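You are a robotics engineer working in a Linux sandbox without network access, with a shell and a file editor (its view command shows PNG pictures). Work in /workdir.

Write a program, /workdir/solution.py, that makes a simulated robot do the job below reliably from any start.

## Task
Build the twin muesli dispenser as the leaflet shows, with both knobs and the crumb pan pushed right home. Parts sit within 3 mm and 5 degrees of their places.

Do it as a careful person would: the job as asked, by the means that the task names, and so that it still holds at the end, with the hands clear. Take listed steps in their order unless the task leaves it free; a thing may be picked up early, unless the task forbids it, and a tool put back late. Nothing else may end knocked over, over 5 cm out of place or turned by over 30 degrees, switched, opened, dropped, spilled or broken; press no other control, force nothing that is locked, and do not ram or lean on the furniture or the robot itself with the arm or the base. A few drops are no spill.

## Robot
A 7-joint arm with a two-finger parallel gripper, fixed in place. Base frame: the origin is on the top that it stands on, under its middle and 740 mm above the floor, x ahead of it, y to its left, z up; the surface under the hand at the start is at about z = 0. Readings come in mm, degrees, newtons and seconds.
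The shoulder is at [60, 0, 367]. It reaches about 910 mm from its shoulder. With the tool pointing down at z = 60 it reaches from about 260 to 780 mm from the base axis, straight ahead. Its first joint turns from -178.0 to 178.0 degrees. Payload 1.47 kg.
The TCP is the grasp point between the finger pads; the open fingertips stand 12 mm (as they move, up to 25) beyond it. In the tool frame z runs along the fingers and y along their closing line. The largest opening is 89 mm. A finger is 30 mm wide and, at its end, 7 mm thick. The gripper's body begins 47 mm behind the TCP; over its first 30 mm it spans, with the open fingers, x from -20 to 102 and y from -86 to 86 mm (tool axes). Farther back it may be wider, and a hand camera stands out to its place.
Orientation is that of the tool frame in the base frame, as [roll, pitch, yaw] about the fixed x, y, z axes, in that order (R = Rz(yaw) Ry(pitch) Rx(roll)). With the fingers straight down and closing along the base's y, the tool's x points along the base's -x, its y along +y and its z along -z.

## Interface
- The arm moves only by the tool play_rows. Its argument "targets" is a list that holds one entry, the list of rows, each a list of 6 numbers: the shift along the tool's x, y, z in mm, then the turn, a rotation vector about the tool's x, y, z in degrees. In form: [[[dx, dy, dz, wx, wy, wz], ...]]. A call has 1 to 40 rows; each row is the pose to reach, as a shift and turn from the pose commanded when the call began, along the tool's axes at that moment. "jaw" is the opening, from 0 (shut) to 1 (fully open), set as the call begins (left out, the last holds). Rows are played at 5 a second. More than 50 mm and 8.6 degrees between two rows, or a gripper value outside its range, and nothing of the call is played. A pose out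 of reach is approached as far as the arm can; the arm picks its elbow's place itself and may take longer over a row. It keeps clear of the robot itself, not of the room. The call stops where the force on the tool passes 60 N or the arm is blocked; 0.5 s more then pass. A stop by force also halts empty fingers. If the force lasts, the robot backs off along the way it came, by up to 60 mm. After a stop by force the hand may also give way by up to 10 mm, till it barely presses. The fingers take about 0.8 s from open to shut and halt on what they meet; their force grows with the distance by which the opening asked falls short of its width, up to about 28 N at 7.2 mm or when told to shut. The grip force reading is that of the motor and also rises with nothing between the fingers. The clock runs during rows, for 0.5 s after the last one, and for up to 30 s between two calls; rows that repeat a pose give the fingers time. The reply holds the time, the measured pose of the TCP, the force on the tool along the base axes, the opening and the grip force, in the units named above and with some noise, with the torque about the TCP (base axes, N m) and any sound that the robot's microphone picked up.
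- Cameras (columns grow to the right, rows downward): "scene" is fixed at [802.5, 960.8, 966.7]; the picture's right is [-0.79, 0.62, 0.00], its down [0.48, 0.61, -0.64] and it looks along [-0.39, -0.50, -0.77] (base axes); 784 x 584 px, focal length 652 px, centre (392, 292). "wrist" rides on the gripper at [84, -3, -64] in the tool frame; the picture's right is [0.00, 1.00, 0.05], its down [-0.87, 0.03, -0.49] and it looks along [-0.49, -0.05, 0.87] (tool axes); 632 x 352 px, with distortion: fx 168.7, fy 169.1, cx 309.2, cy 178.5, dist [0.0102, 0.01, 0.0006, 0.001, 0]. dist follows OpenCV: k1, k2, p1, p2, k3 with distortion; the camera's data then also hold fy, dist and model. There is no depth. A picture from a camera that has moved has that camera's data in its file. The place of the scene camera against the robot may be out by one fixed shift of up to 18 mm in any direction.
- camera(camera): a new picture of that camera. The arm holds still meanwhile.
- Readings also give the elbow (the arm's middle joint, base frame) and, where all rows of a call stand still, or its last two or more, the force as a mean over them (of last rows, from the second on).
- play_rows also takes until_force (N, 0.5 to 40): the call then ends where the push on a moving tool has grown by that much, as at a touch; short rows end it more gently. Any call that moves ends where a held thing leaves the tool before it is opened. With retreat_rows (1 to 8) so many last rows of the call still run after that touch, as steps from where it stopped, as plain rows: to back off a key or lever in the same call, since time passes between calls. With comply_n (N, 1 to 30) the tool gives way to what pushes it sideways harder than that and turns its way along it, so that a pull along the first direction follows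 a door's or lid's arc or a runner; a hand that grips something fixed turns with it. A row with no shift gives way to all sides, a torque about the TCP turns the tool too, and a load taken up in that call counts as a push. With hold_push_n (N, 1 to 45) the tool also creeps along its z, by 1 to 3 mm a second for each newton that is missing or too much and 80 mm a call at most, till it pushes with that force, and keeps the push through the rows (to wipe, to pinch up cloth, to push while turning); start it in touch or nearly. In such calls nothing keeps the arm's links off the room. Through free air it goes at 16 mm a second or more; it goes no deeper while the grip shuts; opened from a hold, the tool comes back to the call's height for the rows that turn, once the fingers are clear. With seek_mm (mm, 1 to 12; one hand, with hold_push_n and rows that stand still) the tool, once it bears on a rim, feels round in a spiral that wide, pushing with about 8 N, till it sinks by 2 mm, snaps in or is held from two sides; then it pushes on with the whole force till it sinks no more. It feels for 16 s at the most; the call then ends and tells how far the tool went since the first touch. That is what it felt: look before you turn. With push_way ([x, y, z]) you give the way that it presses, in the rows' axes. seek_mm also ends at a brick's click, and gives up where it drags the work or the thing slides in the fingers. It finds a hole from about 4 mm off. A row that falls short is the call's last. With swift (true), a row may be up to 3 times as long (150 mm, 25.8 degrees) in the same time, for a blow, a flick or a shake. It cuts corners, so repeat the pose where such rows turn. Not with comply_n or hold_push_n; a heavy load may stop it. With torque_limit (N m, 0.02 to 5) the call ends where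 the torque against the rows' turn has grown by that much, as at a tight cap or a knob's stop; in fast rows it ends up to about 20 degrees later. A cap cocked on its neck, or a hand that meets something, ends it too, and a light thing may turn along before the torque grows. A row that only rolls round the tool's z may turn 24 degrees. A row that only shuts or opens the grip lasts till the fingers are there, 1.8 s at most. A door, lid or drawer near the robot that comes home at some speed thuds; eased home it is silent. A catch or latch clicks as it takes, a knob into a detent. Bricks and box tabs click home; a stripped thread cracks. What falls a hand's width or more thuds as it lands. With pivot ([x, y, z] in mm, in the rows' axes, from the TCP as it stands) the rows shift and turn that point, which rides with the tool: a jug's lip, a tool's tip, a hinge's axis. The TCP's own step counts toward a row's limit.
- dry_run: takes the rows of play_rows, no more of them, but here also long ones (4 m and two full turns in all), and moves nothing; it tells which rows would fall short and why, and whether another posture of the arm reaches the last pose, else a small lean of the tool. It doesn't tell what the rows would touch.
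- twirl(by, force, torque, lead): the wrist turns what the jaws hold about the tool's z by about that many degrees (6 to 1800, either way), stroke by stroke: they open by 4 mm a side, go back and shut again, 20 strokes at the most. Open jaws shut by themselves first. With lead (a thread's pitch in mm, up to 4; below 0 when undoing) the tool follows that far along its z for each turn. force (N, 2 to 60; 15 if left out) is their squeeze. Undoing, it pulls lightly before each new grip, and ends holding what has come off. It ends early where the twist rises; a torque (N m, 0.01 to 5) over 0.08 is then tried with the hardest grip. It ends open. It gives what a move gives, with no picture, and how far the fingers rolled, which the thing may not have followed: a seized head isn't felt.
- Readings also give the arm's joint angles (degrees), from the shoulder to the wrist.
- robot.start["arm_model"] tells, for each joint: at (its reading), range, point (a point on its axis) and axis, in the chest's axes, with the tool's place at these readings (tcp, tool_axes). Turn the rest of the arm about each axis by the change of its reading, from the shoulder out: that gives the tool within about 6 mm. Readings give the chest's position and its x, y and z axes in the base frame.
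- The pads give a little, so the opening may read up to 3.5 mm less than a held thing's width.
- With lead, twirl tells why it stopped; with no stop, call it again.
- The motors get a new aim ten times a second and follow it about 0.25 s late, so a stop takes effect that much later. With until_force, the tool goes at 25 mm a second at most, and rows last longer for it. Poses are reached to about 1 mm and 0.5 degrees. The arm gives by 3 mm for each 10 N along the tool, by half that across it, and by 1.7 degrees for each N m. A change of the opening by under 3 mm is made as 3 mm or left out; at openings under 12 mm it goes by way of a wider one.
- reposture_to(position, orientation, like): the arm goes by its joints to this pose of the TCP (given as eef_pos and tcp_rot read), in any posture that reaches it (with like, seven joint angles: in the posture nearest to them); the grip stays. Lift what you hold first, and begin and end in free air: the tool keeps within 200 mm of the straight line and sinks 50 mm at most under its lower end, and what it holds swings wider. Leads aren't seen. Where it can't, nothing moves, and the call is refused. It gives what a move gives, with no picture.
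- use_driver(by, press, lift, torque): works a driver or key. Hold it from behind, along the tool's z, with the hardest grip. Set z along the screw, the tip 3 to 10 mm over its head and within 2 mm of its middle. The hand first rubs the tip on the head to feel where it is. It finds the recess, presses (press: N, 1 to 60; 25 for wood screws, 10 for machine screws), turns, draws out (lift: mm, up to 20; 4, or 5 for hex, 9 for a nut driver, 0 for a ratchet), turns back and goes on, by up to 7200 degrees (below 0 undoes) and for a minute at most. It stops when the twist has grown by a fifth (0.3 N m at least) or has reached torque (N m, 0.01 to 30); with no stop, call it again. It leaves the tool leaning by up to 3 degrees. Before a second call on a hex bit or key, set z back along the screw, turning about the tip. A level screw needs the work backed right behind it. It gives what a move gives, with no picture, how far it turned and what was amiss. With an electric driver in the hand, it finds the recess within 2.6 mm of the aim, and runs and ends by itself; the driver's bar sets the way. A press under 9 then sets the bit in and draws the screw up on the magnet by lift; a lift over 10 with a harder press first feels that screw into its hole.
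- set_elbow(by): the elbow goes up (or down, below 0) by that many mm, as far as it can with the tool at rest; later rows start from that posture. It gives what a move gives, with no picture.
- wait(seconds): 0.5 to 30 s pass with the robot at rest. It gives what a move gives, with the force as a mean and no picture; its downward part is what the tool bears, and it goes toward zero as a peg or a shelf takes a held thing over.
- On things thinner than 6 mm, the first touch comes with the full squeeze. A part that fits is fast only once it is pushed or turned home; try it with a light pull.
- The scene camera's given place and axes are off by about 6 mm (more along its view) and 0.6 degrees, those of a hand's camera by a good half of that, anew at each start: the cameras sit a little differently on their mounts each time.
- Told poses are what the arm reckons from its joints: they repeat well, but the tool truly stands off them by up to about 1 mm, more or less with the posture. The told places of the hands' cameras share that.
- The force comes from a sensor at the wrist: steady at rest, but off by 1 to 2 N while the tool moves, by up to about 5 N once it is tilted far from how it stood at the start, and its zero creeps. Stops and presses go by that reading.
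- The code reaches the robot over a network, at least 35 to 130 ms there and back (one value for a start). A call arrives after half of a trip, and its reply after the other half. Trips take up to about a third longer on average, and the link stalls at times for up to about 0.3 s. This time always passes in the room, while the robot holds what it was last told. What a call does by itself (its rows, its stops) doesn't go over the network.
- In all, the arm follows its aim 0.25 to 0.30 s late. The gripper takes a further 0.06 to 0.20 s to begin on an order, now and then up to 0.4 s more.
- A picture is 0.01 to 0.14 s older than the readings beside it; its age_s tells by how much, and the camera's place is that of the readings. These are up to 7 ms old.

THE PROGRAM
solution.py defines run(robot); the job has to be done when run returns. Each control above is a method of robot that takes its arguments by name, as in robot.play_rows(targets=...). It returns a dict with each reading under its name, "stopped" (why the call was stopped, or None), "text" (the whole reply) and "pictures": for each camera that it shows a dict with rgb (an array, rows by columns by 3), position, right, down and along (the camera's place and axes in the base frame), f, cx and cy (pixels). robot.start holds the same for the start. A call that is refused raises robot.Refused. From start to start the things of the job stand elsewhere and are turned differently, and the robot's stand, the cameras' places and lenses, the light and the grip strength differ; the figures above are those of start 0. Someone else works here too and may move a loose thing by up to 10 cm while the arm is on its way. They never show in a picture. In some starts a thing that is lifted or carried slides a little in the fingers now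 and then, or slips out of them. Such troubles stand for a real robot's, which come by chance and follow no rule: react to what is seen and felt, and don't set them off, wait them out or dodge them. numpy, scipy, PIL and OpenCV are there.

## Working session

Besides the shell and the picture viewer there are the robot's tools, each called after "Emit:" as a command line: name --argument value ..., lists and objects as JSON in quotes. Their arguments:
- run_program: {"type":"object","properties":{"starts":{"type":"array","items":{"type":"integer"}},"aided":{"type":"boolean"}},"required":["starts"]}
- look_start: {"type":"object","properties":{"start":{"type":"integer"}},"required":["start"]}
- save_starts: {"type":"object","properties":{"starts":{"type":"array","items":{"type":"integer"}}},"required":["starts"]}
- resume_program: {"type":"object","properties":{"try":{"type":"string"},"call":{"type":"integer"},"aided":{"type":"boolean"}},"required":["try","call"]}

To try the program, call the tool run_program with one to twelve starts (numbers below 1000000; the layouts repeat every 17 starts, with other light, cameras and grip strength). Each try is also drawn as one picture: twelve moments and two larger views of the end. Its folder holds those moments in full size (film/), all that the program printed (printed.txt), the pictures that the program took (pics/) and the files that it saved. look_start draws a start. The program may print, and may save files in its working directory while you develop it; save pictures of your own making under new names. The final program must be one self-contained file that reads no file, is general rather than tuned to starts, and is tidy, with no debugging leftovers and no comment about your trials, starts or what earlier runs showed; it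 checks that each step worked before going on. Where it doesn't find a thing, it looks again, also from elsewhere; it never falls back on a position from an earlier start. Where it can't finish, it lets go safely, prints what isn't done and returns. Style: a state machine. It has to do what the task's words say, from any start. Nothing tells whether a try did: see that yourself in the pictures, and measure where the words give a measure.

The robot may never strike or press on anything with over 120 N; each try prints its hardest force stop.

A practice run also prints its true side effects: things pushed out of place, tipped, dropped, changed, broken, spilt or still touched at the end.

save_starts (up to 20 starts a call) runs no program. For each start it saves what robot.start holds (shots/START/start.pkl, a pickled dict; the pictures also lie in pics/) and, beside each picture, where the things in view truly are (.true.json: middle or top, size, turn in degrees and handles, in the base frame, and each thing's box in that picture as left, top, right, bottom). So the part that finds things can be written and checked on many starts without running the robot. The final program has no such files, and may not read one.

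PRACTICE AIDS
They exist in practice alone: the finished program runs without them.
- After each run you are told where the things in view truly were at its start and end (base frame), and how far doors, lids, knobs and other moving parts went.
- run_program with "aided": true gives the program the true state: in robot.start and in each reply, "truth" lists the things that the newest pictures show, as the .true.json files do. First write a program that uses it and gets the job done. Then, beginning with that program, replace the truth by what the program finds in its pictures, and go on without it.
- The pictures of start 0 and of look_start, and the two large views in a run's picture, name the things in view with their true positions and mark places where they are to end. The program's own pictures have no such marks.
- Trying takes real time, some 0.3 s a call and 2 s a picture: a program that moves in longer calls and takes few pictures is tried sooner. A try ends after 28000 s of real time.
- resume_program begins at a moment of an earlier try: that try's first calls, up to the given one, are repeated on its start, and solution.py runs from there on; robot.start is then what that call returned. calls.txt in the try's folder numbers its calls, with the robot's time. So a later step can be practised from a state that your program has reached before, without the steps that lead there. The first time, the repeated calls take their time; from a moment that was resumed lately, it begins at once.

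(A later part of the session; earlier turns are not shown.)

```bash
cd /workdir && cat src/50_plan.py
```

```text
# --------------------------------------------------------------------------
# Planning grasps and paths
# --------------------------------------------------------------------------

UP = np.array([0.0, 0.0, 1.0])
OVER_ALL = 180  # above this height, the hand passes over any loose thing
HIGH = 340  # and from this one it looks over the table
STAND_OFF = 55  # from here the hand takes its last look at a part

# How the hand comes to a part and leaves it.  `back` leads the empty hand away,
# `legs` the loaded one; `empty` and `loaded` are the (pose, joints) at their free ends.
Visit = namedtuple("Visit", "cost contact opening back legs empty loaded")
# A part is carried to its goal, or else slid there, with the tool going along a `track`.
Plan = namedtuple("Plan", "cost part goal grip take hold pick put track", defaults=[None])


def cost_of(plan):
    return plan.cost if plan else 1000.0


def lean(pose):
    """The tool's angle from straight down."""
    return np.degrees(np.arccos(np.clip(-pose[2, 2], -1, 1)))


def hand_room(body, poses, points):
    """The least distance, up to 10 mm, between the points and the hand at these poses."""
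    room = 10.0
    for pose in poses:
        local = carry(inverse(pose), points)
        local = local[((local > body.corners.min(0) - room) & (local < body.corners.max(0) + room)).all(1)]
        near = sum(((local > solid.min(0) - room) & (local < solid.max(0) + room)).all(1)
                   for solid in body.solids)
        room = body.distance(local[near > 0]).min(initial=room)
        if room < 0:
            break
    return room


def swing_of(part, tool):
    """The angle by which the part's weight may turn it between the pads, if it sticks out far from them."""
    (x, _, z), (down_x, _, down_z) = carry(inverse(tool), part.middle), -tool[2, :3]
    lever = z * down_x - x * down_z
    return np.degrees(np.arctan2(lever, x * down_x + z * down_z)) if abs(lever) > 40 else 0


def load_points(part, hold, grip):
    """Points of the held part in the tool's frame, also as it may swing and slide."""
    points = part.at(inverse(hold)).world(thinned(part.shape.skin, 300))
    return np.vstack([carry(shift(z=25 * share) @ turn(y=grip.swing * share), points)
                      for share in np.linspace(0, 1, 5 if grip.swing else 1)])


def to_segment(points, a, b):
    share = np.clip(np.sum((points - a) * (b - a), -1) / length(b - a) ** 2, 0, 1)
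    return length(points - a - share[..., None] * (b - a))


class Planner:
    """Plans among a fixed set of obstacles."""

    PEDESTAL_SKIN = PEDESTAL.body.skin(10)

    def __init__(self, arm, things, table):
        self.chain, self.lens, self.things, self.table = arm.chain, arm.lens, things, table
        self.points = np.vstack([self.PEDESTAL_SKIN] + [thing.world(thing.shape.bounds) for thing in things])
        self.tree = cKDTree(self.points, balanced_tree=False)
        self.visits = {}  # those that have been worked out so far

    def hand_room(self, poses, gap):
        body = hand_body(round(gap), self.lens)
        lowest = min(carry(pose, body.corners)[:, 2].min() for pose in poses)
        near = self.points[length(self.points - poses[0][:3, 3]) < 380 + length((poses[-1] - poses[0])[:2, 3])]
        return min(lowest - self.table + 1.5, hand_room(body, poses, near))

    def room(self, points, limit):
        """The least distance, up to the limit, from the points to any obstacle."""
        points = points.reshape(-1, 3)
        return min(limit, self.tree.query(points, distance_upper_bound=limit)[0].min(),
                   points[:, 2].min() - self.table)

    def arm_room(self, joints, riders):
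        """The room around the limbs in these postures, and between them and what rides on the tool."""
        limbs, shoulder = self.chain.limbs(joints), self.chain.shoulder
        rooms = [self.room(np.linspace(a, b, 7), radius + 40) - radius for a, b, radius in limbs]
        riders = self.riding(joints, thinned(riders, 200))
        rooms.append(to_segment(riders, shoulder * (1, 1, 0), shoulder).min() - 55)
        rooms.append(to_segment(riders, shoulder, limbs[0][1][:, None]).min() - 45)
        return min(rooms)

    def riding(self, joints, points):
        tools = self.chain.place(joints)[0]
        return points @ tools[:, :3, :3].swapaxes(1, 2) + tools[:, None, :3, 3]

    def riders(self, gap, *load):
        """Points of the hand and of its load (part, hold, grip), if any, in the tool's frame."""
        hand = hand_skin(round(gap), self.lens)
        return np.vstack([hand, load_points(*load)]) if load else hand

    def route(self, start, end, riders):
        """Postures that lead safely from one to the other."""
        def room(joints):
            points = self.riding(joints, riders)
            return min(self.room(points, 40), self.arm_room(joints, riders),
                       30 + points[..., 2].min() - lowest)

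        lowest = min(self.table + OVER_ALL, self.riding(np.array([start, end]), riders)[..., 2].min() - 10)
        at_ends = room(np.array([start, end]))
        best, enough = (min(4, at_ends - 3), None), min(28, at_ends - 3)
        for stops in self.detours(start, end):
            stops = [start, *stops, end]
            least = min(room(np.linspace(a, b, int(np.abs(b - a) @ (4, 4, 2, 3, 1, 2, 1) / 11) + 2))
                        for a, b in zip(stops, stops[1:]))
            if least > best[0]:
                best = least, stops[1:]
                if least >= enough:
                    break
        return best[1]

    def detours(self, start, end):
        """Ever higher stops between two postures."""
        yield []
        for height in (260, 340, 420, 500, 580):
            stops = []
            for joints in (start, end):
                pose = self.chain.place(joints)[0]
                radius = np.clip(length((pose[:3, 3] - self.chain.shoulder)[:2]), 320, 600)
                pose[:3, 3] = self.chain.around(self.chain.bearing(pose[:3, 3]), radius,
                                                max(height, pose[2, 3]))[:3, 3]
                raised, reached = self.chain.solve(pose, joints)
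                if reached:
                    stops.append(raised)
                    yield [raised]
            yield stops
        for arch in ((-5, 0, 115, 0, 70), (-5, 0, 95, 0, 90), (5, 0, 65, 0, 110)):
            stops = [np.array([joints[0], *arch, joints[6]]) for joints in (start, end)]
            yield from ([stops[0]], [stops[1]], stops)

    def posture(self, contact, paths, gap):
        """The best posture at `contact` that can follow all the paths: its cost, and where each ends."""
        best, riders = (np.inf, None), self.riders(gap)
        for joints in self.chain.postures(contact):
            cost, ends, passed = self.chain.strain(joints), [], [joints]
            for path, least in paths:
                postures = self.chain.follow(path, joints) if cost < best[0] else []
                if len(postures) < least:
                    break
                cost += 3 * (len(path) - len(postures))
                ends.append((path[len(postures) - 1], postures[-1]))
                passed += postures
            else:
                room = self.arm_room(np.array(passed), riders)
                cost += 0.06 * max(0, 30 - room) ** 2
                if room > 5 and cost < best[0]:
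                    best = cost, ends
        return best

    def viewpoint(self, pose):
        """The same for the open hand at one pose."""
        return self.posture(pose, [([pose], 1)], WIDEST)

    @staticmethod
    def way_out(contact, legs, rise):
        """Poses that lead from a contact along some legs and then up, and how many of them are a must."""
        path = [contact]
        for leg in legs:
            path += between(path[-1], shift(*leg) @ path[-1], 14)
        return path[1:] + between(path[-1], shift(z=rise) @ path[-1], 28), len(path)

    def lift(self, part):
        """The legs along which a part comes clear: straight up, or else out from under something."""
        skin = part.world(thinned(part.shape.skin, 300))
        near = [thing for thing in [PEDESTAL, *self.things]
                if length((thing.middle - part.middle)[:2]) < thing.body.radius + part.body.radius + 100]
        options = [np.array([30 * UP])] + [np.array([rise * UP, turn(z=heading(part.pose) + angle)[:3, 0] * reach])
                                           for reach in (25, 60, 120) for rise in (12, 0.5) for angle in range(0, 360, 45)]
        for legs in options:
            points = np.vstack([skin + pose[:3, 3] for pose in self.way_out(SAME, [*legs, 150 * UP], 1)[0]])
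            if all(thing.body.distance(thing.local(points)).min() > -2.5 for thing in near):
                return legs
        return options[0]

    def headroom(self, load, grip):
        """How far a load with these points has to rise to be free of everything, however it swings."""
        rise = max(45, OVER_ALL + self.table - load[:, 2].min())
        while grip.swing and self.room(load + rise * UP, 22) < 22:
            rise += 20
        return rise

    def visit(self, part, grasp, grip, legs):
        """How to take or leave the part where it is.  With it, the hand moves along the legs."""
        contact, width = part.pose @ grasp, grip.width
        if not self.chain.postures(contact):
            return None
        load = carry(contact, load_points(part, grasp, grip)) + legs.sum(0)
        loaded = self.way_out(contact, legs, self.headroom(load, grip))
        room = self.hand_room([contact] + loaded[0], width)
        if room < 1.5:
            return None
        options, skin = [], part.world(part.shape.skin)
        for (spare, cost), back in itertools.product(((20, 0), (13, 3), (7, 10), (30, 5)), (-contact[:3, 2], UP)):
            opening, back = min(width + spare, WIDEST), back * STAND_OFF
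            empty = self.way_out(contact, [back], max(30, OVER_ALL + 20 + self.table - contact[2, 3] - back[2]))
            poses = [contact] + empty[0]
            if hand_room(hand_body(round(opening), self.lens), poses[:5], skin) > 2.5:
                least = min(room, self.hand_room(poses, opening))
                if least > 1.5:
                    options.append((cost + max(0, 7 - least) ** 2, opening, back, empty))
                if least >= min(room, 7):
                    break
        for cost, opening, back, empty in sorted(options, key=lambda option: option[0]):
            strain, ends = self.posture(contact, (empty, loaded), opening)
            if ends:
                return Visit(cost + strain, contact, opening, back, legs, *ends)
        return None

    @staticmethod
    def grasps(part, grips, skews=(0,)):
        """Each way to grip the part as it lies: (cost, grip, tool pose to take it, to hold it).

        The poses are in the part's frame.  They differ where the pads come at it
        askew, so that it turns square to them as it is lifted.
        """
        found = {}
        for grip, twin, angle, flip, skew in itertools.product(
                grips, part.shape.twins, range(-180, 180, 15), (SAME, HALF_TURN), skews):
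            frame = part.at(twin).frame(grip.frame) @ turn(y=angle) @ shift(x=12 * grip.shallow * np.sign(angle)) @ flip
            firm = grip.span == 180 and not grip.shallow
            if lean(part.pose @ frame) < 65 and abs(angle) <= grip.span and (firm or not skew):
                grip = grip._replace(width=grip.width * part.size, swing=swing_of(part, part.pose @ frame))
                for rank, bite in enumerate(grip.bites):
                    depth = shift(z=bite * part.size - fingertip(grip.width))
                    take = frame @ turn(x=skew) @ depth
                    found[tuple(take.round(2).flat)] = grip.cost + 8 * rank + 2 * abs(skew), grip, take, frame @ depth
        return found.values()

    def transfer(self, part, goals, legs, shunned, skews=(0,)):
        """The best plan that takes the part to one of the goals, avoiding the shunned tool poses."""
        def unease(pose):
            repeats = sum(max(apart(pose, other)) < 5 for other in shunned)
            return (lean(pose) / 11) ** 2 + 15 * max(0, -pose[2, 0]) + 40 * repeats

        def visit(pose, grasp, grip, way):
            key = tuple(np.concatenate([pose @ grasp, part.at(pose).middle, way, grip.swing], axis=None).round(2))
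            if key not in self.visits:
                self.visits[key] = self.visit(part.at(pose), grasp, grip, way)
            return self.visits[key]

        options, best, lift = [], None, self.lift(part)
        for cost, grip, take, hold in self.grasps(part, part.shape.grips, skews):
            cost += unease(part.pose @ take)
            for goal in goals:
                if lean(goal @ hold) < 80:
                    blind = 30 * max(0, -(goal @ hold)[:2, 0] @ unit(legs[0])[:2])
                    options.append((cost + unease(goal @ hold) + blind, goal, grip, take, hold))
        for cost, goal, grip, take, hold in sorted(options, key=lambda option: option[0]):
            if cost + 3 >= cost_of(best):
                break
            pick = visit(part.pose, take, grip, lift)
            put = cost + cost_of(pick) < cost_of(best) and visit(goal, hold, grip, legs)
            if cost + cost_of(pick) + cost_of(put) < cost_of(best):
                best = Plan(cost + pick.cost + put.cost, part, goal, grip, take, hold, pick, put)
        return best

    def lowered(self, plan):
        """The same plan with the part carried no higher than its way calls for."""
        def at_height(visit, height):
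            pose = shift(z=height - visit.loaded[0][2, 3]) @ visit.loaded[0]
            return visit._replace(loaded=(pose, self.chain.solve(pose, visit.loaded[1])[0]))

        def room(joints):
            return min(self.room(self.riding(joints, riders), 40), self.arm_room(joints, riders))

        visits, riders = (plan.pick, plan.put), self.riders(plan.grip.width, plan.part, plan.hold, plan.grip)
        for height in np.arange(max(visit.contact[2, 3] + visit.legs[:, 2].sum() for visit in visits) + 12,
                                min(visit.loaded[0][2, 3] for visit in visits) - 50, 20):
            pick, put = (at_height(visit, height) for visit in visits)
            joints = np.linspace(pick.loaded[1], put.loaded[1], 60)
            if room(joints) > np.clip(room(joints[[0, -1]]) - 2, 20, 30):
                return plan._replace(pick=pick, put=put)
        return plan

    def tracks(self, part, spots):
        """Lists of poses through which the part can slide to an open place among these spots, the shortest first."""
        pivot, queue, seen = shift(*part.middle), [(0, (0, 0, 0), -np.inf, [])], {(0, 0, 0)}
        while queue and queue[0][0] < 900:
            cost, (x, y, angle), before, poses = heapq.heappop(queue)
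            thing = part.at(shift(x, y) @ pivot @ turn(z=angle) @ inverse(pivot) @ part.pose)
            near = self.points[self.tree.query_ball_point(thing.middle, part.body.radius + 30)]
            room = part.body.distance(thing.local(near)).min(initial=40 - length((spots - thing.middle)[:, :2]).min())
            if room < min(before + 1, 7):
                continue
            if room > 12 and x % 30 == y % 30 == (x + y + angle) % 45 == 0:
                yield poses + [thing.pose]
            for stroke in itertools.product((0, -15, 15), repeat=3):
                node = tuple(np.add((x, y, angle), stroke))
                if node not in seen and abs(node[2]) <= 180:
                    seen.add(node)
                    effort = length(stroke) * (1 + max(0, 20 - room) / 10)
                    heapq.heappush(queue, (cost + effort, node, room, poses + [thing.pose]))

    def slide(self, part, poses):
        """The best plan by which the open fingertips bear on the part and slide it through the poses."""
        best, skin = None, part.world(part.shape.skin)
        for cost, grip, take, _ in self.grasps(part, part.shape.presses):
            contacts = poses[0] @ take, poses[-1] @ take
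            cost += (lean(contacts[0]) / 11) ** 2
            if cost < cost_of(best) and hand_room(hand_body(round(grip.width), self.lens), contacts[:1], skin) > 1:
                track = [pose for a, b in zip(poses, poses[1:]) for pose in between(a @ take, b @ take, 8, 5)]
                down, (up, least) = (self.way_out(contact, [STAND_OFF * UP], 70) for contact in contacts)
                strain, ends = self.posture(contacts[0], (down, (track + up, len(track) + least)), grip.width)
                if cost + strain < cost_of(best) and self.hand_room(down[0] + track + up, grip.width) > 8:
                    pick, put = (Visit(0, contact, grip.width, STAND_OFF * UP, [], end, end)
                                 for contact, end in zip(contacts, ends))
                    best = Plan(cost + strain, part, poses[-1], grip, take, take, pick, put, track)
        return best

    def push(self, point, stroke):
        """How the shut fingertips can come to a point and push it on by a level stroke."""
        way, options = unit(stroke), []
        for side, tilt, roll in itertools.product((0, -20, 20, -40, 40), (10, 20, 30, 45, 60), (0, 90, 180, 270)):
            tool = turn(z=np.degrees(np.arctan2(way[1], way[0])) + side) @ turn(y=-tilt) @ DOWN @ turn(z=roll)
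            corners = carry(tool, np.vstack(finger_solids(0)))
            foremost = corners[corners @ way > (corners @ way).max() - 0.1].mean(0)
            if foremost @ tool[:3, 2] > fingertip(0) - 5:
                options.append((abs(side) + tilt / 2, shift(*point - foremost) @ tool))
        best = None
        for cost, contact in sorted(options, key=lambda option: option[0]):
            ahead = between(contact, shift(*stroke) @ contact, 14)
            empty = self.way_out(contact, [-15 * way], max(60, OVER_ALL + 20 + self.table - contact[2, 3]))
            room = self.hand_room(ahead + [contact] + empty[0], 0) if cost < cost_of(best) else 0
            if room > 3:
                strain, ends = self.posture(contact, (empty, (ahead, len(ahead))), 0)
                cost += strain + max(0, 9 - room) ** 2
                if cost < cost_of(best):
                    best = Visit(cost, contact, 0, -15 * way, [stroke], *ends)
        return best

    def lookouts(self, subject, count, joints):
        """(Pose, joints) for close looks at a thing from different sides."""
        options, chosen, point = [], [], subject.middle
        others = [thing for thing in self.things if thing is not subject and not thing.shape.clear]
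        for side, distance, roll in itertools.product(range(0, 360, 30), (170, 250, 320), (0, 90, -90, 180)):
            sight = shift(*point) @ turn(z=side) @ turn(y=33) @ shift(z=distance) @ DOWN
            pose = sight @ turn(z=roll) @ turn(y=18) @ shift(*np.negative(self.lens))
            hand = carry(pose, hand_skin(round(WIDEST), self.lens))
            if (hand[:, 2].min() > self.table + OVER_ALL and self.room(hand, 40) > 35
                    and not any(thing.hides(point[None] + 25 * UP, sight[:3, 3]) for thing in others)):
                cost, ends = self.viewpoint(pose)
                if ends:
                    options.append((cost + distance / 4, side, ends[0]))
        while options and len(chosen) < count:
            _, side, end = min(options, key=lambda option: (
                option[0] + np.abs(option[2][1] - joints).max() / 15
                + sum(max(0, 100 - abs(wrap(option[1] - other))) for other, _ in chosen)))
            chosen.append((side, end))
            joints = end[1]
        return [end for _, end in chosen]


class Strategy:
    """Decides which part is moved next, and where to."""

    EASY, HARD = 68, 160  # costs of plans

    def __init__(self, arm, world):
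        self.arm, self.world = arm, world
        self.shunned = []  # tool poses at which something went wrong
        self.cleared = []  # poses of parts that will stay within reach

    def planner(self, without=None, things=None):
        things = [thing for thing in things or self.world.things if thing is not without]
        things += [Thing("cartons", stand.pose) for stand in self.world.named("stand")]
        return Planner(self.arm, things, self.world.table)

    def fitting(self, part, step, planner, skews=(0,)):
        return planner.transfer(part, self.world.goals(step), self.world.legs(step), self.shunned, skews)

    def at_its_turn(self, part, step):
        """A planner for the time when all else up to this kind of part is fitted."""
        last = max(k for k, other in enumerate(STEPS) if other.part == part.name)
        fitted = [Thing(other.part, self.world.seat(other), part.size)
                  for other in STEPS[:last + 1] if other is not step]
        gone = {thing.name for thing in fitted} - {part.name}
        return self.planner(part, fitted + [thing for thing in self.world.things if thing.name not in gone])

    def free_places(self, part, planner):
        """The part at places where it has room and is easy to reach: lists of it in several turns, the best first."""
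        def places(thing):
            outline = thing.world(thinned(thing.shape.skin, 150))[:, :2]
            spots, chosen = self.world.table_spots(outline), []
            room = obstacles.query(spots[:, None, :2] + outline, distance_upper_bound=90)[0].min(1, initial=90)
            worth = room - np.abs(length((spots - self.arm.chain.shoulder)[:, :2]) - 430) / 4
            for k in np.argsort(-worth):
                if room[k] > 18 and all(length(spots[k] - spot) > 90 for spot in chosen):
                    chosen.append(spots[k])
            return [thing.at(shift(*spot) @ thing.pose) for spot in chosen[:5]]

        obstacles = cKDTree(np.unique(planner.points[:, :2] // 3, axis=0) * 3 + 1.5)
        for rest in part.shape.rests:
            for things in itertools.zip_longest(*[places(part.at(pose)) for pose in resting_turns(part, rest, 45)]):
                yield [thing for thing in things if thing]

    def parking(self, part, step, limits):
        """A plan that sets the part down where its step will cost less than the first limit that can be met."""
        now, later = self.planner(part), self.at_its_turn(part, step)
        for limit in limits:
            for places in self.free_places(part, now):
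                goals = [thing.pose @ twin for thing in places
                         if cost_of(self.fitting(thing, step, later)) < limit for twin in part.shape.twins]
                plan = now.transfer(part, goals, self.world.legs(None), self.shunned, (0, -15, 15))
                if plan:
                    return plan
        return None

    def sliding(self, part, step, judge):
        """A plan that slides a lying part along the table to where the planner `judge` finds its step easy."""
        if not Planner.grasps(part, part.shape.presses):
            return None
        now = self.planner(part)
        tracks = itertools.islice(now.tracks(part, self.world.table_spots(circle(40, 0)[:, :2])), 1, 300)
        costed = ((cost_of(self.fitting(part.at(poses[-1]), step, judge)), poses) for poses in tracks)
        easy = itertools.islice(((cost + 2 * len(poses), poses) for cost, poses in costed if cost < self.EASY), 10)
        plans = (now.slide(part, poses) for _, poses in sorted(easy, key=lambda option: option[0]))
        return next(filter(None, plans), None)

    def shifting(self, part, step, limits):
        """A plan that brings the part to a better place.  Only a hopper is rather slid than carried."""
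        if part.name == "hopper":
            return self.sliding(part, step, self.at_its_turn(part, step)) or self.parking(part, step, limits)
        return self.parking(part, step, limits) or self.sliding(part, step, self.planner(part))

    def setting_down(self, plan, hold):
        """The plan with another goal for the held part: where it was, or else wherever it can lie as it is held."""
        part, planner, origin = plan.part, self.planner(plan.part), plan.pick.contact @ inverse(plan.take)
        options = [(origin, plan.pick.legs)] + [(thing.pose @ twin, self.world.legs(None)) for places
                                                in self.free_places(part, planner) for thing in places
                                                for twin in part.shape.twins]
        for limit, (goal, legs) in itertools.product((40, 70), options):
            if max(apart(goal, plan.goal)) > 10 and lean(goal @ hold) < (70 if goal is origin else limit):
                put = planner.visit(part.at(goal), hold, plan.grip, legs)
                if put:
                    return plan._replace(goal=goal, put=put)
        return plan._replace(goal=origin, put=plan.pick)

    def next_move(self, steps):
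        """The next plan with its step; without one if it only moves a part to a better place."""
        for step in steps if "crumb pan" in self.world.seated else []:
            for part in self.world.loose(step.part) if step.part in ("hopper", "lid") else []:
                if step.part != steps[0].part and not any(max(apart(part.pose, pose)) < 12 for pose in self.cleared):
                    self.cleared.append(part.pose)
                    if cost_of(self.fitting(part, step, self.at_its_turn(part, step))) > self.EASY:
                        plan = self.shifting(part, step, [self.EASY])
                        if plan:
                            return plan, None

        due, parts = [step for step in steps if step.part == steps[0].part], self.world.loose(steps[0].part)
        if not parts:
            return None, None
        plans = [[self.fitting(part, step, planner) for step in due]
                 for part, planner in zip(parts, map(self.planner, parts))]
        pairings = [[(plans[k][j], due[j]) for k, j in zip(order, range(len(due)))]
                    for order in itertools.permutations(range(len(parts)))]
        pairing = min(pairings, key=lambda pairs: sum(cost_of(plan) for plan, _ in pairs))
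        # A part that may swing goes first, while it has no neighbour to knock.
        plan, step = min(pairing, key=lambda pair: cost_of(pair[0]) - self.EASY * bool(pair[0] and pair[0].grip.swing))
        if plan:
            return plan, step
        return next((move for move in self.makeshifts(parts, steps) if move[0]), (None, None))

    def makeshifts(self, parts, steps):
        """Moves for parts that do not fit as they lie: moving one, taking it askew, making room."""
        for part in parts:
            yield self.shifting(part, steps[0], [self.EASY, self.HARD]), None
        for part in parts:
            yield self.fitting(part, steps[0], self.planner(part), (-15, 15, -30, 30)), steps[0]
        for other, step in {other: step for step in steps for other in self.world.loose(step.part)}.items():
            if other not in parts and any(length(part.middle - other.middle) < 200 for part in parts):
                yield self.parking(other, step, [self.EASY]), None
```

```bash
cd /workdir && sed -n 1,300p src/60_job.py
```

```text
# --------------------------------------------------------------------------
# The job
# --------------------------------------------------------------------------

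State = enum.Enum("State", "SURVEY SEARCH CHOOSE APPROACH SLIDE GRASP CARRY LOWER THREAD RELEASE "
                           "STEADY WITHDRAW PUSH CHECK REVISIT RECOVER FINISH DONE")

TOUCH = 2.2  # newtons that tell of a touch
DRAG = 1.0  # a level push of so many newtons may already slide the stand
DROOP = 0.9  # mm by which the tip of a held knob hangs low
GIVE = 0.15  # mm by which the arm gives sideways to each newton
PECKS = (0, 1), (0, -1), (1, 0), (-1, 0), (1, 1), (-1, -1), (1, -1), (-1, 1), (0, 0)  # where a seat is tried
PATIENCE = 10  # troubles with one step before the job is given up


class Job:
    """The state machine.  Each state is a method that returns the next state."""

    def __init__(self, robot):
        self.arm = Arm(robot)
        self.world = World(self.arm.mounts)
        self.strategy = Strategy(self.arm, self.world)
        self.plan = self.part = None
        self.step = None  # None while a part is only moved to a better place
        self.hold = self.first_hold = None  # the tool's pose on the part while it is held: now, and at first
        self.felt = defaultdict(lambda: np.inf)  # by part: how far short of its place it was felt to stop
        self.views = []  # the pictures since anything was last moved
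        self.way_back = []  # poses that lead back to free air, the nearest last
        self.revisits = [step for step in STEPS if step.part.endswith("tag")]  # still to be made
        self.troubles = Counter()  # by the number of parts that were seated
        self.strays = Counter()  # by part: how often it was not where it had seemed to be
        self.fumbles = 0  # troubles with the present grip
        self.sweeps = self.misses = 0  # sweeps of the table; those in vain since a part was last seated

    def run(self):
        state = State.SURVEY
        while state is not State.DONE:
            try:
                state = getattr(self, state.name.lower())()
            except (Stuck, self.arm.robot.Refused) as trouble:
                print(f"{state.name}: {trouble}")
                self.troubles[len(self.world.seated)] += 1
                hopeless = max(self.troubles.values()) > PATIENCE + 3
                state = State.FINISH if hopeless else State.RECOVER

    # ---- what the states share

    @property
    def steps_left(self):
        return [step for step in STEPS if step.label not in self.world.seated]

    @property
    def goal(self):
        goals = self.world.goals(self.step) if self.step else [self.plan.goal]
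        return min(goals, key=lambda goal: apart(goal, self.plan.goal)[1])

    @property
    def target(self):
        """The tool's pose with the held part at its goal."""
        return self.goal @ self.hold

    @property
    def legs(self):
        return self.world.legs(self.step) if self.step else self.plan.put.legs

    @property
    def gripping(self):
        """Whether the opening fits the part, which may at first lie askew between the pads."""
        width, skew = self.plan.grip.width, apart(self.plan.take, self.plan.hold)[1]
        return max(1.2, width - 5) < self.arm.gap < width + 3.5 + 0.7 * skew

    def look(self, *cameras):
        """New pictures, which also tell anew how a held part sits in the hand."""
        if self.hold is None:
            return [self.arm.look(camera) for camera in cameras]
        if not self.gripping:
            raise Stuck(f"the {self.part.name} has slipped")
        self.part.pose = self.arm.pose @ inverse(self.hold)
        views = [self.arm.look(camera) for camera in cameras]
        self.world.follow_held(self.part, self.arm.pose @ inverse(self.first_hold), self.arm.gap, views)
        self.hold = inverse(self.part.pose) @ self.arm.pose
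        return views

    def look_down(self, spot, facing, height=HIGH):
        """A picture from above a spot, or from as near to that as the arm gets."""
        chain, planner = self.arm.chain, self.strategy.planner()
        bearing, radius = chain.bearing(spot), np.clip(length((spot - chain.shoulder)[:2]), 290, 660)
        for nearer, side in itertools.product((0, 60 if radius > 450 else -60), (0, -15, 15)):
            cost, ends = planner.viewpoint(chain.around(bearing, radius - nearer, height)
                                           @ turn(z=facing + side - bearing) @ DOWN)
            if cost < 50 and self.route(ends[0][1]):
                self.travel(*ends[0])
                return self.look("wrist")
        return []

    def look_closely(self, thing):
        """Pictures of a thing from two sides."""
        views = []
        for pose, joints in self.strategy.planner().lookouts(thing, 2, self.arm.joints):
            if self.route(joints):
                self.travel(pose, joints)
                views += self.look("wrist")
        return views + self.look("scene")

    def sweep(self):
        """Pictures of the whole table from both cameras, from other places each time."""
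        world, views = self.world, []
        stagger = (0, 70, -70)[self.sweeps % 3]
        height = max(HIGH, *(thing.world(thing.body.corners)[:, 2].max() + 80 for thing in world.built))
        self.sweeps += 1
        self.arm.open_to(WIDEST)
        for facing, spots in ((90, [(-380, -20), (-200, -20), (0, -20), (200, -20)]),
                              (-90, [(100, 130), (400, -60), (200, -130), (-20, -130), (-230, -130), (-430, -80)])):
            for x, y in spots:
                spot = world.stand.world((x + stagger, y - abs(stagger) / 2, 0))
                views += self.look_down(spot, heading(world.stand.pose) + facing, height)
                views += self.look("scene") if abs(x) >= 400 else []
        return views

    def route(self, joints):
        """The stops on the way to a posture, round everything that is known."""
        load = () if self.hold is None else (self.part, self.hold, self.plan.grip)
        planner = self.strategy.planner(self.part if load else None)
        return planner.route(self.arm.joints, joints, planner.riders(self.arm.gap, *load))

    def travel(self, pose, joints):
        """Goes to a pose in free air."""
        route = self.route(joints)
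        if not route:
            raise Stuck("there is no clear way")
        self.way_back = []
        for stop in route[:-1]:
            self.arm.swing(stop)
        self.arm.swing(joints, pose)

    def close_in(self, visit, contact):
        """Goes gently from free air to a part.  `contact()` gives the tool's pose there, as of the last moment."""
        arm, self.way_back = self.arm, [visit.empty[0]]
        arm.move(shift(*visit.back) @ visit.contact, 5, until_force=8)
        close = shift(*0.7 * visit.back) @ contact()
        self.way_back.append(arm.aim)
        arm.move(close, 10)
        arm.settle(close)
        arm.move_by(-0.7 * visit.back, 4, until_force=5)

    def creep(self, end, way, free, past):
        """Feels along `way` to `past` mm beyond the place `end`, giving way sideways.

        `free` is the force reading without any touch.  Returns how far short of
        `end` the tool was stopped, or None if nothing stopped it.
        """
        arm, rubs, drags = self.arm, 0, 0
        guided = (end - arm.pose[:3, 3]) @ way - 20
        while True:
            push, short = arm.force - free, (end - arm.pose[:3, 3]) @ way
            against, sideways = -push @ way, push - way * (push @ way)
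            sideways *= GIVE * (length(sideways) > 0.8)
            rubs = rubs + 1 if against > TOUCH else 0
            drags = drags + against if against > DRAG and abs(way[2]) < 0.5 else min(3, drags / 2)
            entering = sideways.any() and short > 3
            if rubs > (2 if entering else 0) or drags > (9 if entering else 3):
                return short
            if short < -past:
                return None
            stride = np.clip(short - 1.5, 1.2, 8 if short < guided else 2.2)
            arm.move_by(sideways + (0 if rubs else 1 if against > DRAG or drags > 0.6 else stride) * way)

    def look_ahead(self):
        """A look at the held part and the stand, which must both still be about where the plan has them."""
        views = self.look("wrist", "scene")
        self.world.follow_stand(views)
        if max(apart(self.target, self.plan.put.contact)) > 9:
            raise Stuck("the stand or the part has shifted")
        return views[0]

    def sits(self, part, step, views):
        """Whether the pictures show the part in its seat.  If it was felt home, they have only to bear that out."""
        part.score = self.world.follow_seated(part, step, views)
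        distance, angle = misfit(part, self.world.seat(step))
        felt_home = self.felt[part] < 2.5 and part.name != "knob"  # which may have given way in the fingers
        return part.score > World.FAINT and distance < (7 if felt_home else 3.5) and angle < 5

    # ---- the states

    def survey(self):
        """Finds the stand, and from it how the hand's camera really sits."""
        arm, world, chain = self.arm, self.world, self.arm.chain
        arm.move_by(max(0, HIGH + 20 - arm.pose[2, 3]) * UP, jaw=1.0)
        scene = arm.look("scene")
        centre = scene.eye - scene.told[:3, 2] * scene.eye[2] / scene.told[2, 2]
        radius, views = length((centre - chain.shoulder)[:2]) + 20, []
        for side in (-15, 10, 40, -45, 70, -75):
            spot = chain.around(chain.bearing(centre) + side, radius, 0)
            views += self.look_down(spot[:3, 3], heading(spot))
            if len(views) > 1 and world.find_stand(views, spot[:3, 3]):
                break
        else:
            return State.FINISH
        spot = world.stand.world((-30, -40, 0))
        for side in (-110, 0, 110):
            views += self.look_down(spot, chain.bearing(spot) + side, world.table + 240)
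        self.views = views + self.sweep()
        world.calibrate_wrist([view for view in self.views if view.camera == "wrist"])
        return State.SEARCH

    def search(self):
        """Finds whatever is missing, with a closer look where the pictures leave a doubt."""
        world = self.world
        views, self.views = self.views or self.sweep(), []
        found = world.find_missing(views)
        world.footprints += [thing.world(thing.body.corners) for thing in found if thing.score > World.SURE]
        for thing in found:
            if thing.score < World.SURE:
                closer = self.look_closely(thing)
                world.confirm(thing, closer)
                views += closer[:-1]
        world.find_missing(views)
        world.past = world.past or [view.without(world.things) for view in views]
        missing = [name for name in world.missing() if SHAPES[name].grips]
        if self.step in self.steps_left and self.step.part in missing:  # it may have dropped into its seat
            self.part = Thing(self.step.part, world.seat(self.step), world.stand.size)
            if world.find_seated(self.part, self.step, self.look_closely(self.part)):
                return State.CHECK
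        if missing and self.misses < 3:
            self.misses += 1
            raise Stuck(f"not found: {', '.join(missing)}")
        return State.CHOOSE

    def choose(self):
        """Picks the next part, its grip and its way."""
        if not self.steps_left:
            return State.FINISH
        if self.revisits and self.steps_left[0].part == "hopper":
            return State.REVISIT
        plan, self.step = self.strategy.next_move(self.steps_left)
        if not plan:
            name = self.steps_left[0].part
            if self.misses >= 3:
                return State.FINISH
            self.misses += 1
            for part in self.world.loose(name):  # it may have been misjudged
                self.world.lose(part)
            raise Stuck(f"there is no way to take the {name}")
        self.plan = plan if plan.track else self.strategy.planner(plan.part).lowered(plan)
        self.part, self.fumbles = plan.part, 0
        return State.APPROACH

    def approach(self):
        """Brings the open fingers around the part, looking at it again on the way."""
        arm, world, part, pick = self.arm, self.world, self.part, self.plan.pick

        def contact(views):
            close_up = len(views) == 1  # it shows only a bit of the part, if anything
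            if not best_views(part, views, world.things, 1):
                return part.pose @ self.plan.take
            if world.follow(part, views) < World.SURE:
                world.relocate(part, views + self.look("scene") if close_up else views)
            if part.score < (0.1 if close_up else World.FAINT):
                world.lose(part)
                raise Stuck(f"the {part.name} is gone")
            pose = part.pose @ self.plan.take
            if max(apart(pose, pick.contact)) > 6:
                self.strays[part] += 1
                if self.strays[part] % 2 == 0:  # something else may have been taken for it
                    world.lose(part)
                raise Stuck(f"the {part.name} is not where it was")
            return pose

        self.strategy.shunned.append(pick.contact)
        self.travel(*pick.empty)
        arm.open_to(pick.opening)
        views = self.look("wrist", "scene")
        if world.follow_others(part, views):
            raise Stuck("something has been moved")
        contact(views)
        self.close_in(pick, lambda: contact(self.look("wrist")))
        contact(self.look("wrist"))
        return State.SLIDE if self.plan.track else State.GRASP

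    def slide(self):
        """Bears on the part with the open fingertips and slides it along the table."""
        arm, plan = self.arm, self.plan
        if self.creep(arm.pose[:3, 3], -UP, arm.force, 9) is None:
            raise Stuck(f"the fingers did not meet the {self.part.name}")
        offset = inverse(plan.pick.contact) @ arm.aim
        arm.trace([pose @ offset for pose in plan.track], hold_push_n=7, push_way=(-arm.aim[2, :3]).tolist())
        self.part.pose, self.part.views = plan.goal, []
        return State.WITHDRAW

    def grasp(self):
        """Shuts the fingers and lifts the part clear."""
        arm, plan = self.arm, self.plan
        if plan.grip.shallow:  # feel for the ground first
            arm.open_to(plan.grip.width + 5)
            free = arm.force
            self.creep(arm.pose[:3, 3], -UP, free, 4)
            arm.move_by((0.5 + 2 * GIVE * (arm.force - free)[2]) * UP)
        arm.open_to(0)
        if not self.gripping:
            arm.open_to(plan.pick.opening)
```

```bash
cd /workdir && sed -n 300,570p src/60_job.py; cat src/40_arm.py
```

```text
            arm.open_to(plan.pick.opening)
            if self.part.name == "pan":  # then its handle is on the other side
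                self.part.pose = self.part.pose @ HALF_TURN
            raise Stuck(f"the fingers did not close on the {self.part.name}")
        # The pads centre and square the part, but leave it as it is in their own plane.
        off = inverse(self.part.pose @ plan.take) @ arm.pose
        self.hold = self.first_hold = plan.hold @ shift(*off[:3, 3] * (1, 0, 1)) @ turn(y=turn_vector(off)[1])
        self.part.views, self.part.askew, self.way_back = [], False, [plan.pick.loaded[0]]
        self.felt.pop(self.part, None)
        for leg in plan.pick.legs:
            arm.move_by(leg, 6)
        arm.move(plan.pick.loaded[0], 20)
        if plan.grip.swing:
            self.look_ahead()
        return State.CARRY

    def carry(self):
        """Takes the part to just outside its seat."""
        arm, step, world = self.arm, self.step, self.world
        self.travel(*self.plan.put.loaded)
        views, self.way_back = [self.look_ahead()], [arm.aim]
        for offset in np.cumsum(self.legs, 0)[::-1]:
            arm.move(shift(*offset) @ self.target, 5, until_force=6)
            self.way_back.append(arm.aim)
        views.append(self.look_ahead())
        if step:
            world.follow_stand(views)
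            if step.into in world.seated:
                refit(world.seated[step.into], views, world.things, (0.6, 0.6, 0, 0, 0, 0.6), (4, 3, 2, 1.5))
        return State.THREAD if step and step.part == "knob" else State.LOWER

    def lower(self):
        """Feels the part down to its place.  Where it meets a rim, tries a little to each side."""
        arm, step, depth, target = self.arm, self.step, self.legs[0][2], self.target
        arm.settle(shift(z=max(depth - 3, 0.5)) @ target)
        free, slack = arm.force, np.clip(0.23 * depth, 5, 8) if step else 10
        for attempt, (x, y) in enumerate(PECKS):
            short = self.creep(target[:3, 3], -UP, free, 9)
            if step and not step.short and attempt % 4 == 0 and (short or 0) > 0.65 * slack and self.gripping:
                arm.seek(-UP, 4 + attempt / 4)
                short = self.creep(target[:3, 3], -UP, free, 9)
            if not self.gripping:
                break
            if short is None:
                if step:  # what should take the part counts as loose again, so that it is seen to
                    self.world.seated.pop(step.into, None)
                raise Stuck(f"the {self.part.name} meets nothing")
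            if short < slack:
                self.felt[self.part] = short
                arm.move_by(0.5 * UP)
                if step and step.part.endswith("tag"):
                    self.centre(free)
                return State.RELEASE
            arm.move_by(4 * UP)
            arm.settle(shift(*self.world.stand.pose[:3, :3] @ (1.5 * x, -1.5 * y, short + 3)) @ target)
        raise Stuck(f"the {self.part.name} does not go in")

    def thread(self):
        """Feels a knob's shaft into its wheel.  A miss slides the stand, so a look follows each try."""
        arm, world, short = self.arm, self.world, length(self.legs[0]) - 6
        free, rise = arm.force, DROOP + np.clip(self.felt.get(world.seated[self.step.into], 0), -1.5, 2)
        mouth = 43 * self.part.size
        for attempt, (x, z) in enumerate([(0, 0), *PECKS]):
            way, spread = world.stand.pose[:3, 1], 2.4 if short > mouth else 1.3
            arm.settle(shift(*world.stand.pose[:3, :3] @ (spread * x, -short - 3, spread * z + rise)) @ self.target)
            twistable = np.inf if attempt > 1 or "knob" in world.dropped else mouth
            while 8 < (self.creep(self.target[:3, 3], way, free, 5) or 0) < twistable and self.twist(way, free):
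                pass
            arm.move_by(-0.5 * way)
            world.follow_stand(self.look("wrist", "scene"))
            short = self.felt[self.part] = (self.target - arm.pose)[:3, 3] @ way
            if short < 8:
                return State.RELEASE
            arm.move_by(-3.5 * way)
        raise Stuck("the knob does not go in")

    def twist(self, way, free):
        """Rolls a pressed knob to and fro until its flats meet those of the wheel.  Tells whether it went on."""
        def roll(angle):
            axis = shift(*(arm.pose @ inverse(self.hold))[:3, 3])
            arm.move(axis @ turn(*way * angle) @ inverse(axis) @ arm.aim)

        arm, rolled, freed = self.arm, 0, False
        for angle in (8, 16, 24, 32, 16, 0, -8, -16, -24, -32):
            if not freed:
                roll(angle - rolled)
                rolled, eased = angle, (free - arm.force) @ way < DRAG
                freed = eased and self.creep(arm.pose[:3, 3] + 7 * way, way, free, 0) is None
        roll(-rolled)
        return freed

    def centre(self, free):
        """Feels for both walls of a tag's slot and stops midway, where the tag cannot tip far."""
        arm, back, walls = self.arm, self.world.stand.pose[:3, 1], []
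        foot = carry(inverse(arm.pose) @ self.goal, (0, 0, 6))
        arm.inch(0.5 * UP, lambda: (arm.force - free)[2] < 0.8)
        arm.move_by(0.5 * UP)
        for way in (back, -back):
            arm.inch(0.3 * way, lambda: (free - arm.force) @ way > 0.8)
            walls.append(carry(arm.pose, foot) @ back)
        self.walls = walls[:]  # DEV
        for _ in range(5):
            off = np.mean(walls) - carry(arm.pose, foot) @ back
            if abs(off) > 0.2:  # the joints stick in a move this small, so it is made with a hop
                target = shift(*off * back) @ arm.aim
                arm.trace([shift(z=height) @ target for height in (1.5, 1.5, 0)])
                self.walls.append(carry(arm.pose, foot) @ back)  # DEV

    def release(self):
        """Opens the fingers."""
        self.part.pose, self.hold = self.arm.pose @ inverse(self.hold), None
        self.arm.open_to(self.plan.put.opening)
        return State.STEADY if self.step and self.step.part.endswith("tag") else State.WITHDRAW

    def steady(self):
        """With the open fingers around a tag in its slot, sets it upright again if it has tipped."""
        arm = self.arm
        for limit in (2.4, 2.4, 2.7, 3, 3.5):
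            if abs(self.world.sway(self.part, self.step, *self.look("wrist"))) < limit:
                break
            free = arm.force
            arm.open_to(0)
            with contextlib.suppress(Stuck):
                self.centre(free)
            arm.open_to(self.plan.put.opening)
        return State.WITHDRAW

    def withdraw(self):
        """Draws the open fingers away."""
        arm, put, step = self.arm, self.plan.put, self.step
        self.way_back = [put.empty[0]]
        arm.move_by(put.back, 10)
        self.views = self.look("wrist")
        arm.move(put.empty[0])
        if step and step.part in PUSH_POINTS and (step.short or self.felt[self.part] > 1.5):
            return State.PUSH
        return State.CHECK

    def push(self):
        """Pushes the pan or a knob home with the shut fingertips."""
        def home():
            return part.at(world.seat(self.step)).world(PUSH_POINTS[part.name])

        arm, part, world = self.arm, self.part, self.world
        world.follow_stand(self.views)
        way = world.stand.pose[:3, 1]
        stroke = max(1, (home() - part.world(PUSH_POINTS[part.name])) @ way) * way
        push = self.strategy.planner(part).push(home() - stroke, stroke)
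        if not push:
            return State.CHECK
        arm.open_to(0)
        self.travel(*push.empty)
        self.way_back = [push.empty[0]]
        arm.move(shift(*push.back) @ push.contact, 15)
        self.way_back.append(arm.aim)
        free, end, before = arm.force, push.contact[:3, 3] + stroke, home()
        for friction in (0, 0.7, 1.4):  # as long as the stand stays put, an early stop is only friction
            short = self.creep(end, way, free - friction * way, 5) or 0
            if short > 3:
                world.follow_stand(self.look("wrist", "scene"))
            if short <= 3 or length(home() - before) > 3:
                break
        part.pose = shift(*-way * max(0, short)) @ world.seat(self.step)
        arm.move(self.way_back.pop(), 10)
        self.views = self.look("wrist")
        arm.move(push.empty[0])
        return State.CHECK

    def check(self):
        """Makes sure that the part sits right; if it does not, it counts as loose again."""
        world, part, step = self.world, self.part, self.step
        self.views += self.look("wrist", "scene")
        if not step:
            part.pose = self.plan.goal
            if world.follow(part, self.views) < World.SURE:
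                world.relocate(part, self.views)
            self.troubles[len(world.seated)] += 0.5
            return State.RECOVER
        world.follow_stand(self.views)
        if step.short:  # it is where the push ended, but the stand may have slid on
            self.felt[part] = misfit(part, world.seat(step))[0]
        if self.sits(part, step, self.views) or self.sits(part, step, self.views + self.look_closely(part)):
            part.pose, part.views, world.seated[step.label] = world.seat(step), [], part
            self.misses = 0
            return State.CHOOSE
        return self.mend()

    def revisit(self):
        """Brings the open fingers around a tag again, since fitting the knobs may have shaken it."""
        arm, self.step = self.arm, self.revisits.pop()
        self.part = tag = self.world.seated[self.step.label]
        plan = self.strategy.planner(tag).transfer(tag, [tag.pose], self.world.legs(self.step), [])
        if not plan:
            return State.CHOOSE
        self.plan = plan
        self.travel(*plan.put.empty)
        arm.open_to(plan.put.opening)
        self.world.follow_stand(self.look("wrist", "scene"))
        if max(apart(tag.pose, plan.goal)) > 4:
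            raise Stuck("the stand has shifted")
        self.close_in(plan.put, lambda: tag.pose @ plan.hold)
        return State.STEADY

    def mend(self):
        """The state that sees to a part that does not sit right."""
        world, part = self.world, self.part
        print(f"the {self.step.label} does not sit right")
        self.troubles[len(world.seated)] += 1
        off = (part.middle - part.at(world.seat(self.step)).middle) @ world.stand.pose[:3, :3]
        if part.score < World.FAINT:
            world.lose(part)
        elif part.name in PUSH_POINTS and length(off[::2]) < 4 and self.troubles[len(world.seated)] < 4:
            return State.PUSH
        part.askew = True
        return State.RECOVER

    def recover(self):
        """Backs out into free air, and decides how to go on."""
        arm, world = self.arm, self.world
        weary = self.troubles[len(world.seated)] > PATIENCE
        self.views = []
        if self.hold is not None:
            with contextlib.suppress(Stuck):  # after a sudden stop the arm may not be at its aim
                arm.open_to(0)
            if not self.gripping:
                if self.way_back and self.step and apart(arm.pose, self.plan.put.contact)[0] < 60:
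                    return State.RELEASE
                self.hold = None
                world.lose(self.part)
        while self.way_back:
            arm.move(self.way_back.pop(), 10)
        if self.hold is not None:
            return self.carry_on(weary)
        if weary:
            return State.FINISH
        if not world.scene_known:
            return State.SURVEY
        return State.SEARCH if any(SHAPES[name].grips for name in world.missing()) else State.CHOOSE

    def carry_on(self, weary):
        """Plans anew where the held part goes: to its goal, or else onto the table."""
        self.fumbles += 1
        put = self.strategy.planner(self.part).visit(self.part.at(self.goal), self.hold, self.plan.grip, self.legs)
        due = not self.step or self.step.part == self.steps_left[0].part
        if put and due and not weary and self.fumbles % 3:
            self.plan = self.plan._replace(put=put)
        else:
            self.plan, self.step = self.strategy.setting_down(self.plan, self.hold), None
        return State.CARRY

    def finish(self):
        """Sets down what is still held, takes the hand clear, and tells how far the job got."""
        arm = self.arm
        if self.hold is not None:
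            with contextlib.suppress(Stuck):
                arm.move_by((self.world.table - arm.pose[2, 3]) * UP, 5, until_force=4)
            with contextlib.suppress(Stuck):
                arm.open_to(self.plan.pick.opening)
                arm.move_by(-STAND_OFF * arm.pose[:3, 2], 10)
        with contextlib.suppress(Stuck):
            arm.move_by(60 * UP, 5, until_force=8)
        if self.steps_left:
            print("Not fitted:", ", ".join(step.label for step in self.steps_left))
        else:
            print("The dispenser is built.")
        return State.DONE


def run(robot):
    Job(robot).run()
# --------------------------------------------------------------------------
# Moving the arm
# --------------------------------------------------------------------------

class Stuck(Exception):
    """A move that cannot be made, or was cut short."""


def pose_of(reply):
    pose = shift(*reply["eef_pos"])
    pose[:3, :3] = Rotation.from_euler("xyz", reply["tcp_rot"], degrees=True).as_matrix()
    return pose


class Arm:
    """The robot's controls.  `pose` is where the tool is, `aim` where it was told to be."""

    def __init__(self, robot):
        self.robot = robot
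        self.take(robot.start, pose_of(robot.start))
        self.chain = Chain(robot.start)
        lens = carry(inverse(self.pose), robot.start["pictures"]["wrist"]["position"])
        self.lens = tuple(lens.round())
        self.mounts = {"wrist": np.eye(4), "scene": np.eye(4)}

    def take(self, reply, aim):
        """Keeps a call's readings, and raises Stuck if it did not get to its aim."""
        self.pose, self.joints = pose_of(reply), np.array(reply["joint angles"], float)
        self.gap, self.force = reply["finger_gap"], np.array(reply["force"], float)
        self.aim = aim
        if reply["stopped"] or max(apart(aim, self.pose)) > 8:
            if reply["stopped"] or length(self.force) < 12:  # or else the arm only gives
                self.aim = self.pose
            raise Stuck(reply["stopped"] or "the arm fell short")

    def rows(self, poses):
        steps = [inverse(self.aim) @ pose for pose in poses]
        return [[step[:3, 3].tolist() + turn_vector(step).tolist() for step in steps]]

    def trace(self, poses, **options):
        """Goes through the poses, one a row."""
        poses = poses + poses[-1:]
        for first in range(0, len(poses), 40):
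            batch = poses[first:first + 40]
            self.take(self.robot.play_rows(targets=self.rows(batch), **options), batch[-1])

    def move(self, target, step=30.0, **options):
        """Goes straight to the target, `step` mm a row."""
        self.trace(between(self.aim, target, step), **options)

    def move_by(self, offset, step=30.0, **options):
        self.move(shift(*offset) @ self.aim, step, **options)

    def inch(self, offset, arrived):
        """Repeats a tiny step, a limited number of times, until `arrived()` holds."""
        for _ in range(16):
            if not arrived():
                self.move_by(offset)

    def settle(self, target):
        """Goes the last bit to the target, making up for the play in the joints."""
        for _ in range(3):
            if max(apart(target, self.pose)) > 0.35:
                self.move(target @ inverse(self.pose) @ self.aim, 6)

    def swing(self, joints, pose=None):
        """Goes by the joints to a posture, in legs that are short enough to be foreseen."""
        pose = self.chain.place(joints)[0] if pose is None else pose
        stops, last = [(joints, pose)], self.joints
        while stops:
            joints, pose = stops[-1]
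            stride = np.abs((joints - last) / (55, 55, 55, 55, 60, 60, 130)).max()
            if stride < 1:
                angles = Rotation.from_matrix(pose[:3, :3]).as_euler("xyz", degrees=True)
                try:
                    self.take(self.robot.reposture_to(position=pose[:3, 3].tolist(),
                                                      orientation=angles.tolist(), like=joints.tolist()), pose)
                    last = stops.pop()[0]
                    continue
                except self.robot.Refused:
                    if stride < 0.15:
                        self.move(pose)
                        last = stops.pop()[0]
                        continue
            halfway = (joints + last) / 2
            stops.append((halfway, self.chain.place(halfway)[0]))

    def seek(self, way, width):
        """Presses lightly along `way` and feels round, `width` mm wide, until the held part sinks in."""
        reply = self.robot.play_rows(targets=self.rows([self.aim] * 3), hold_push_n=5, seek_mm=width,
                                     push_way=(way @ self.aim[:3, :3]).tolist())
        self.take({**reply, "stopped": None}, pose_of(reply))

    def open_to(self, gap):
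        """Sets the opening and waits for the fingers."""
        self.trace([self.aim] * 5, jaw=float(np.clip(gap / WIDEST, 0, 1)))

    def look(self, camera):
        """A new picture, with the parts of the robot that may be in its way."""
        parts = [Thing("hand", self.pose, body=hand_body(round(self.gap))), PEDESTAL]
        limbs = [rod(self.chain.shoulder * (1, 1, 0.4), self.chain.shoulder, 65)]
        if camera == "scene":
            parts[0].body = hand_body(round(self.gap), self.lens)
            limbs += [rod(*limb) for limb in self.chain.limbs(self.joints)]
        parts.append(Thing("arm", SAME, body=Body(limbs)))
        return View(self.robot.camera(camera=camera)["pictures"][camera], camera, self.mounts, parts)
```

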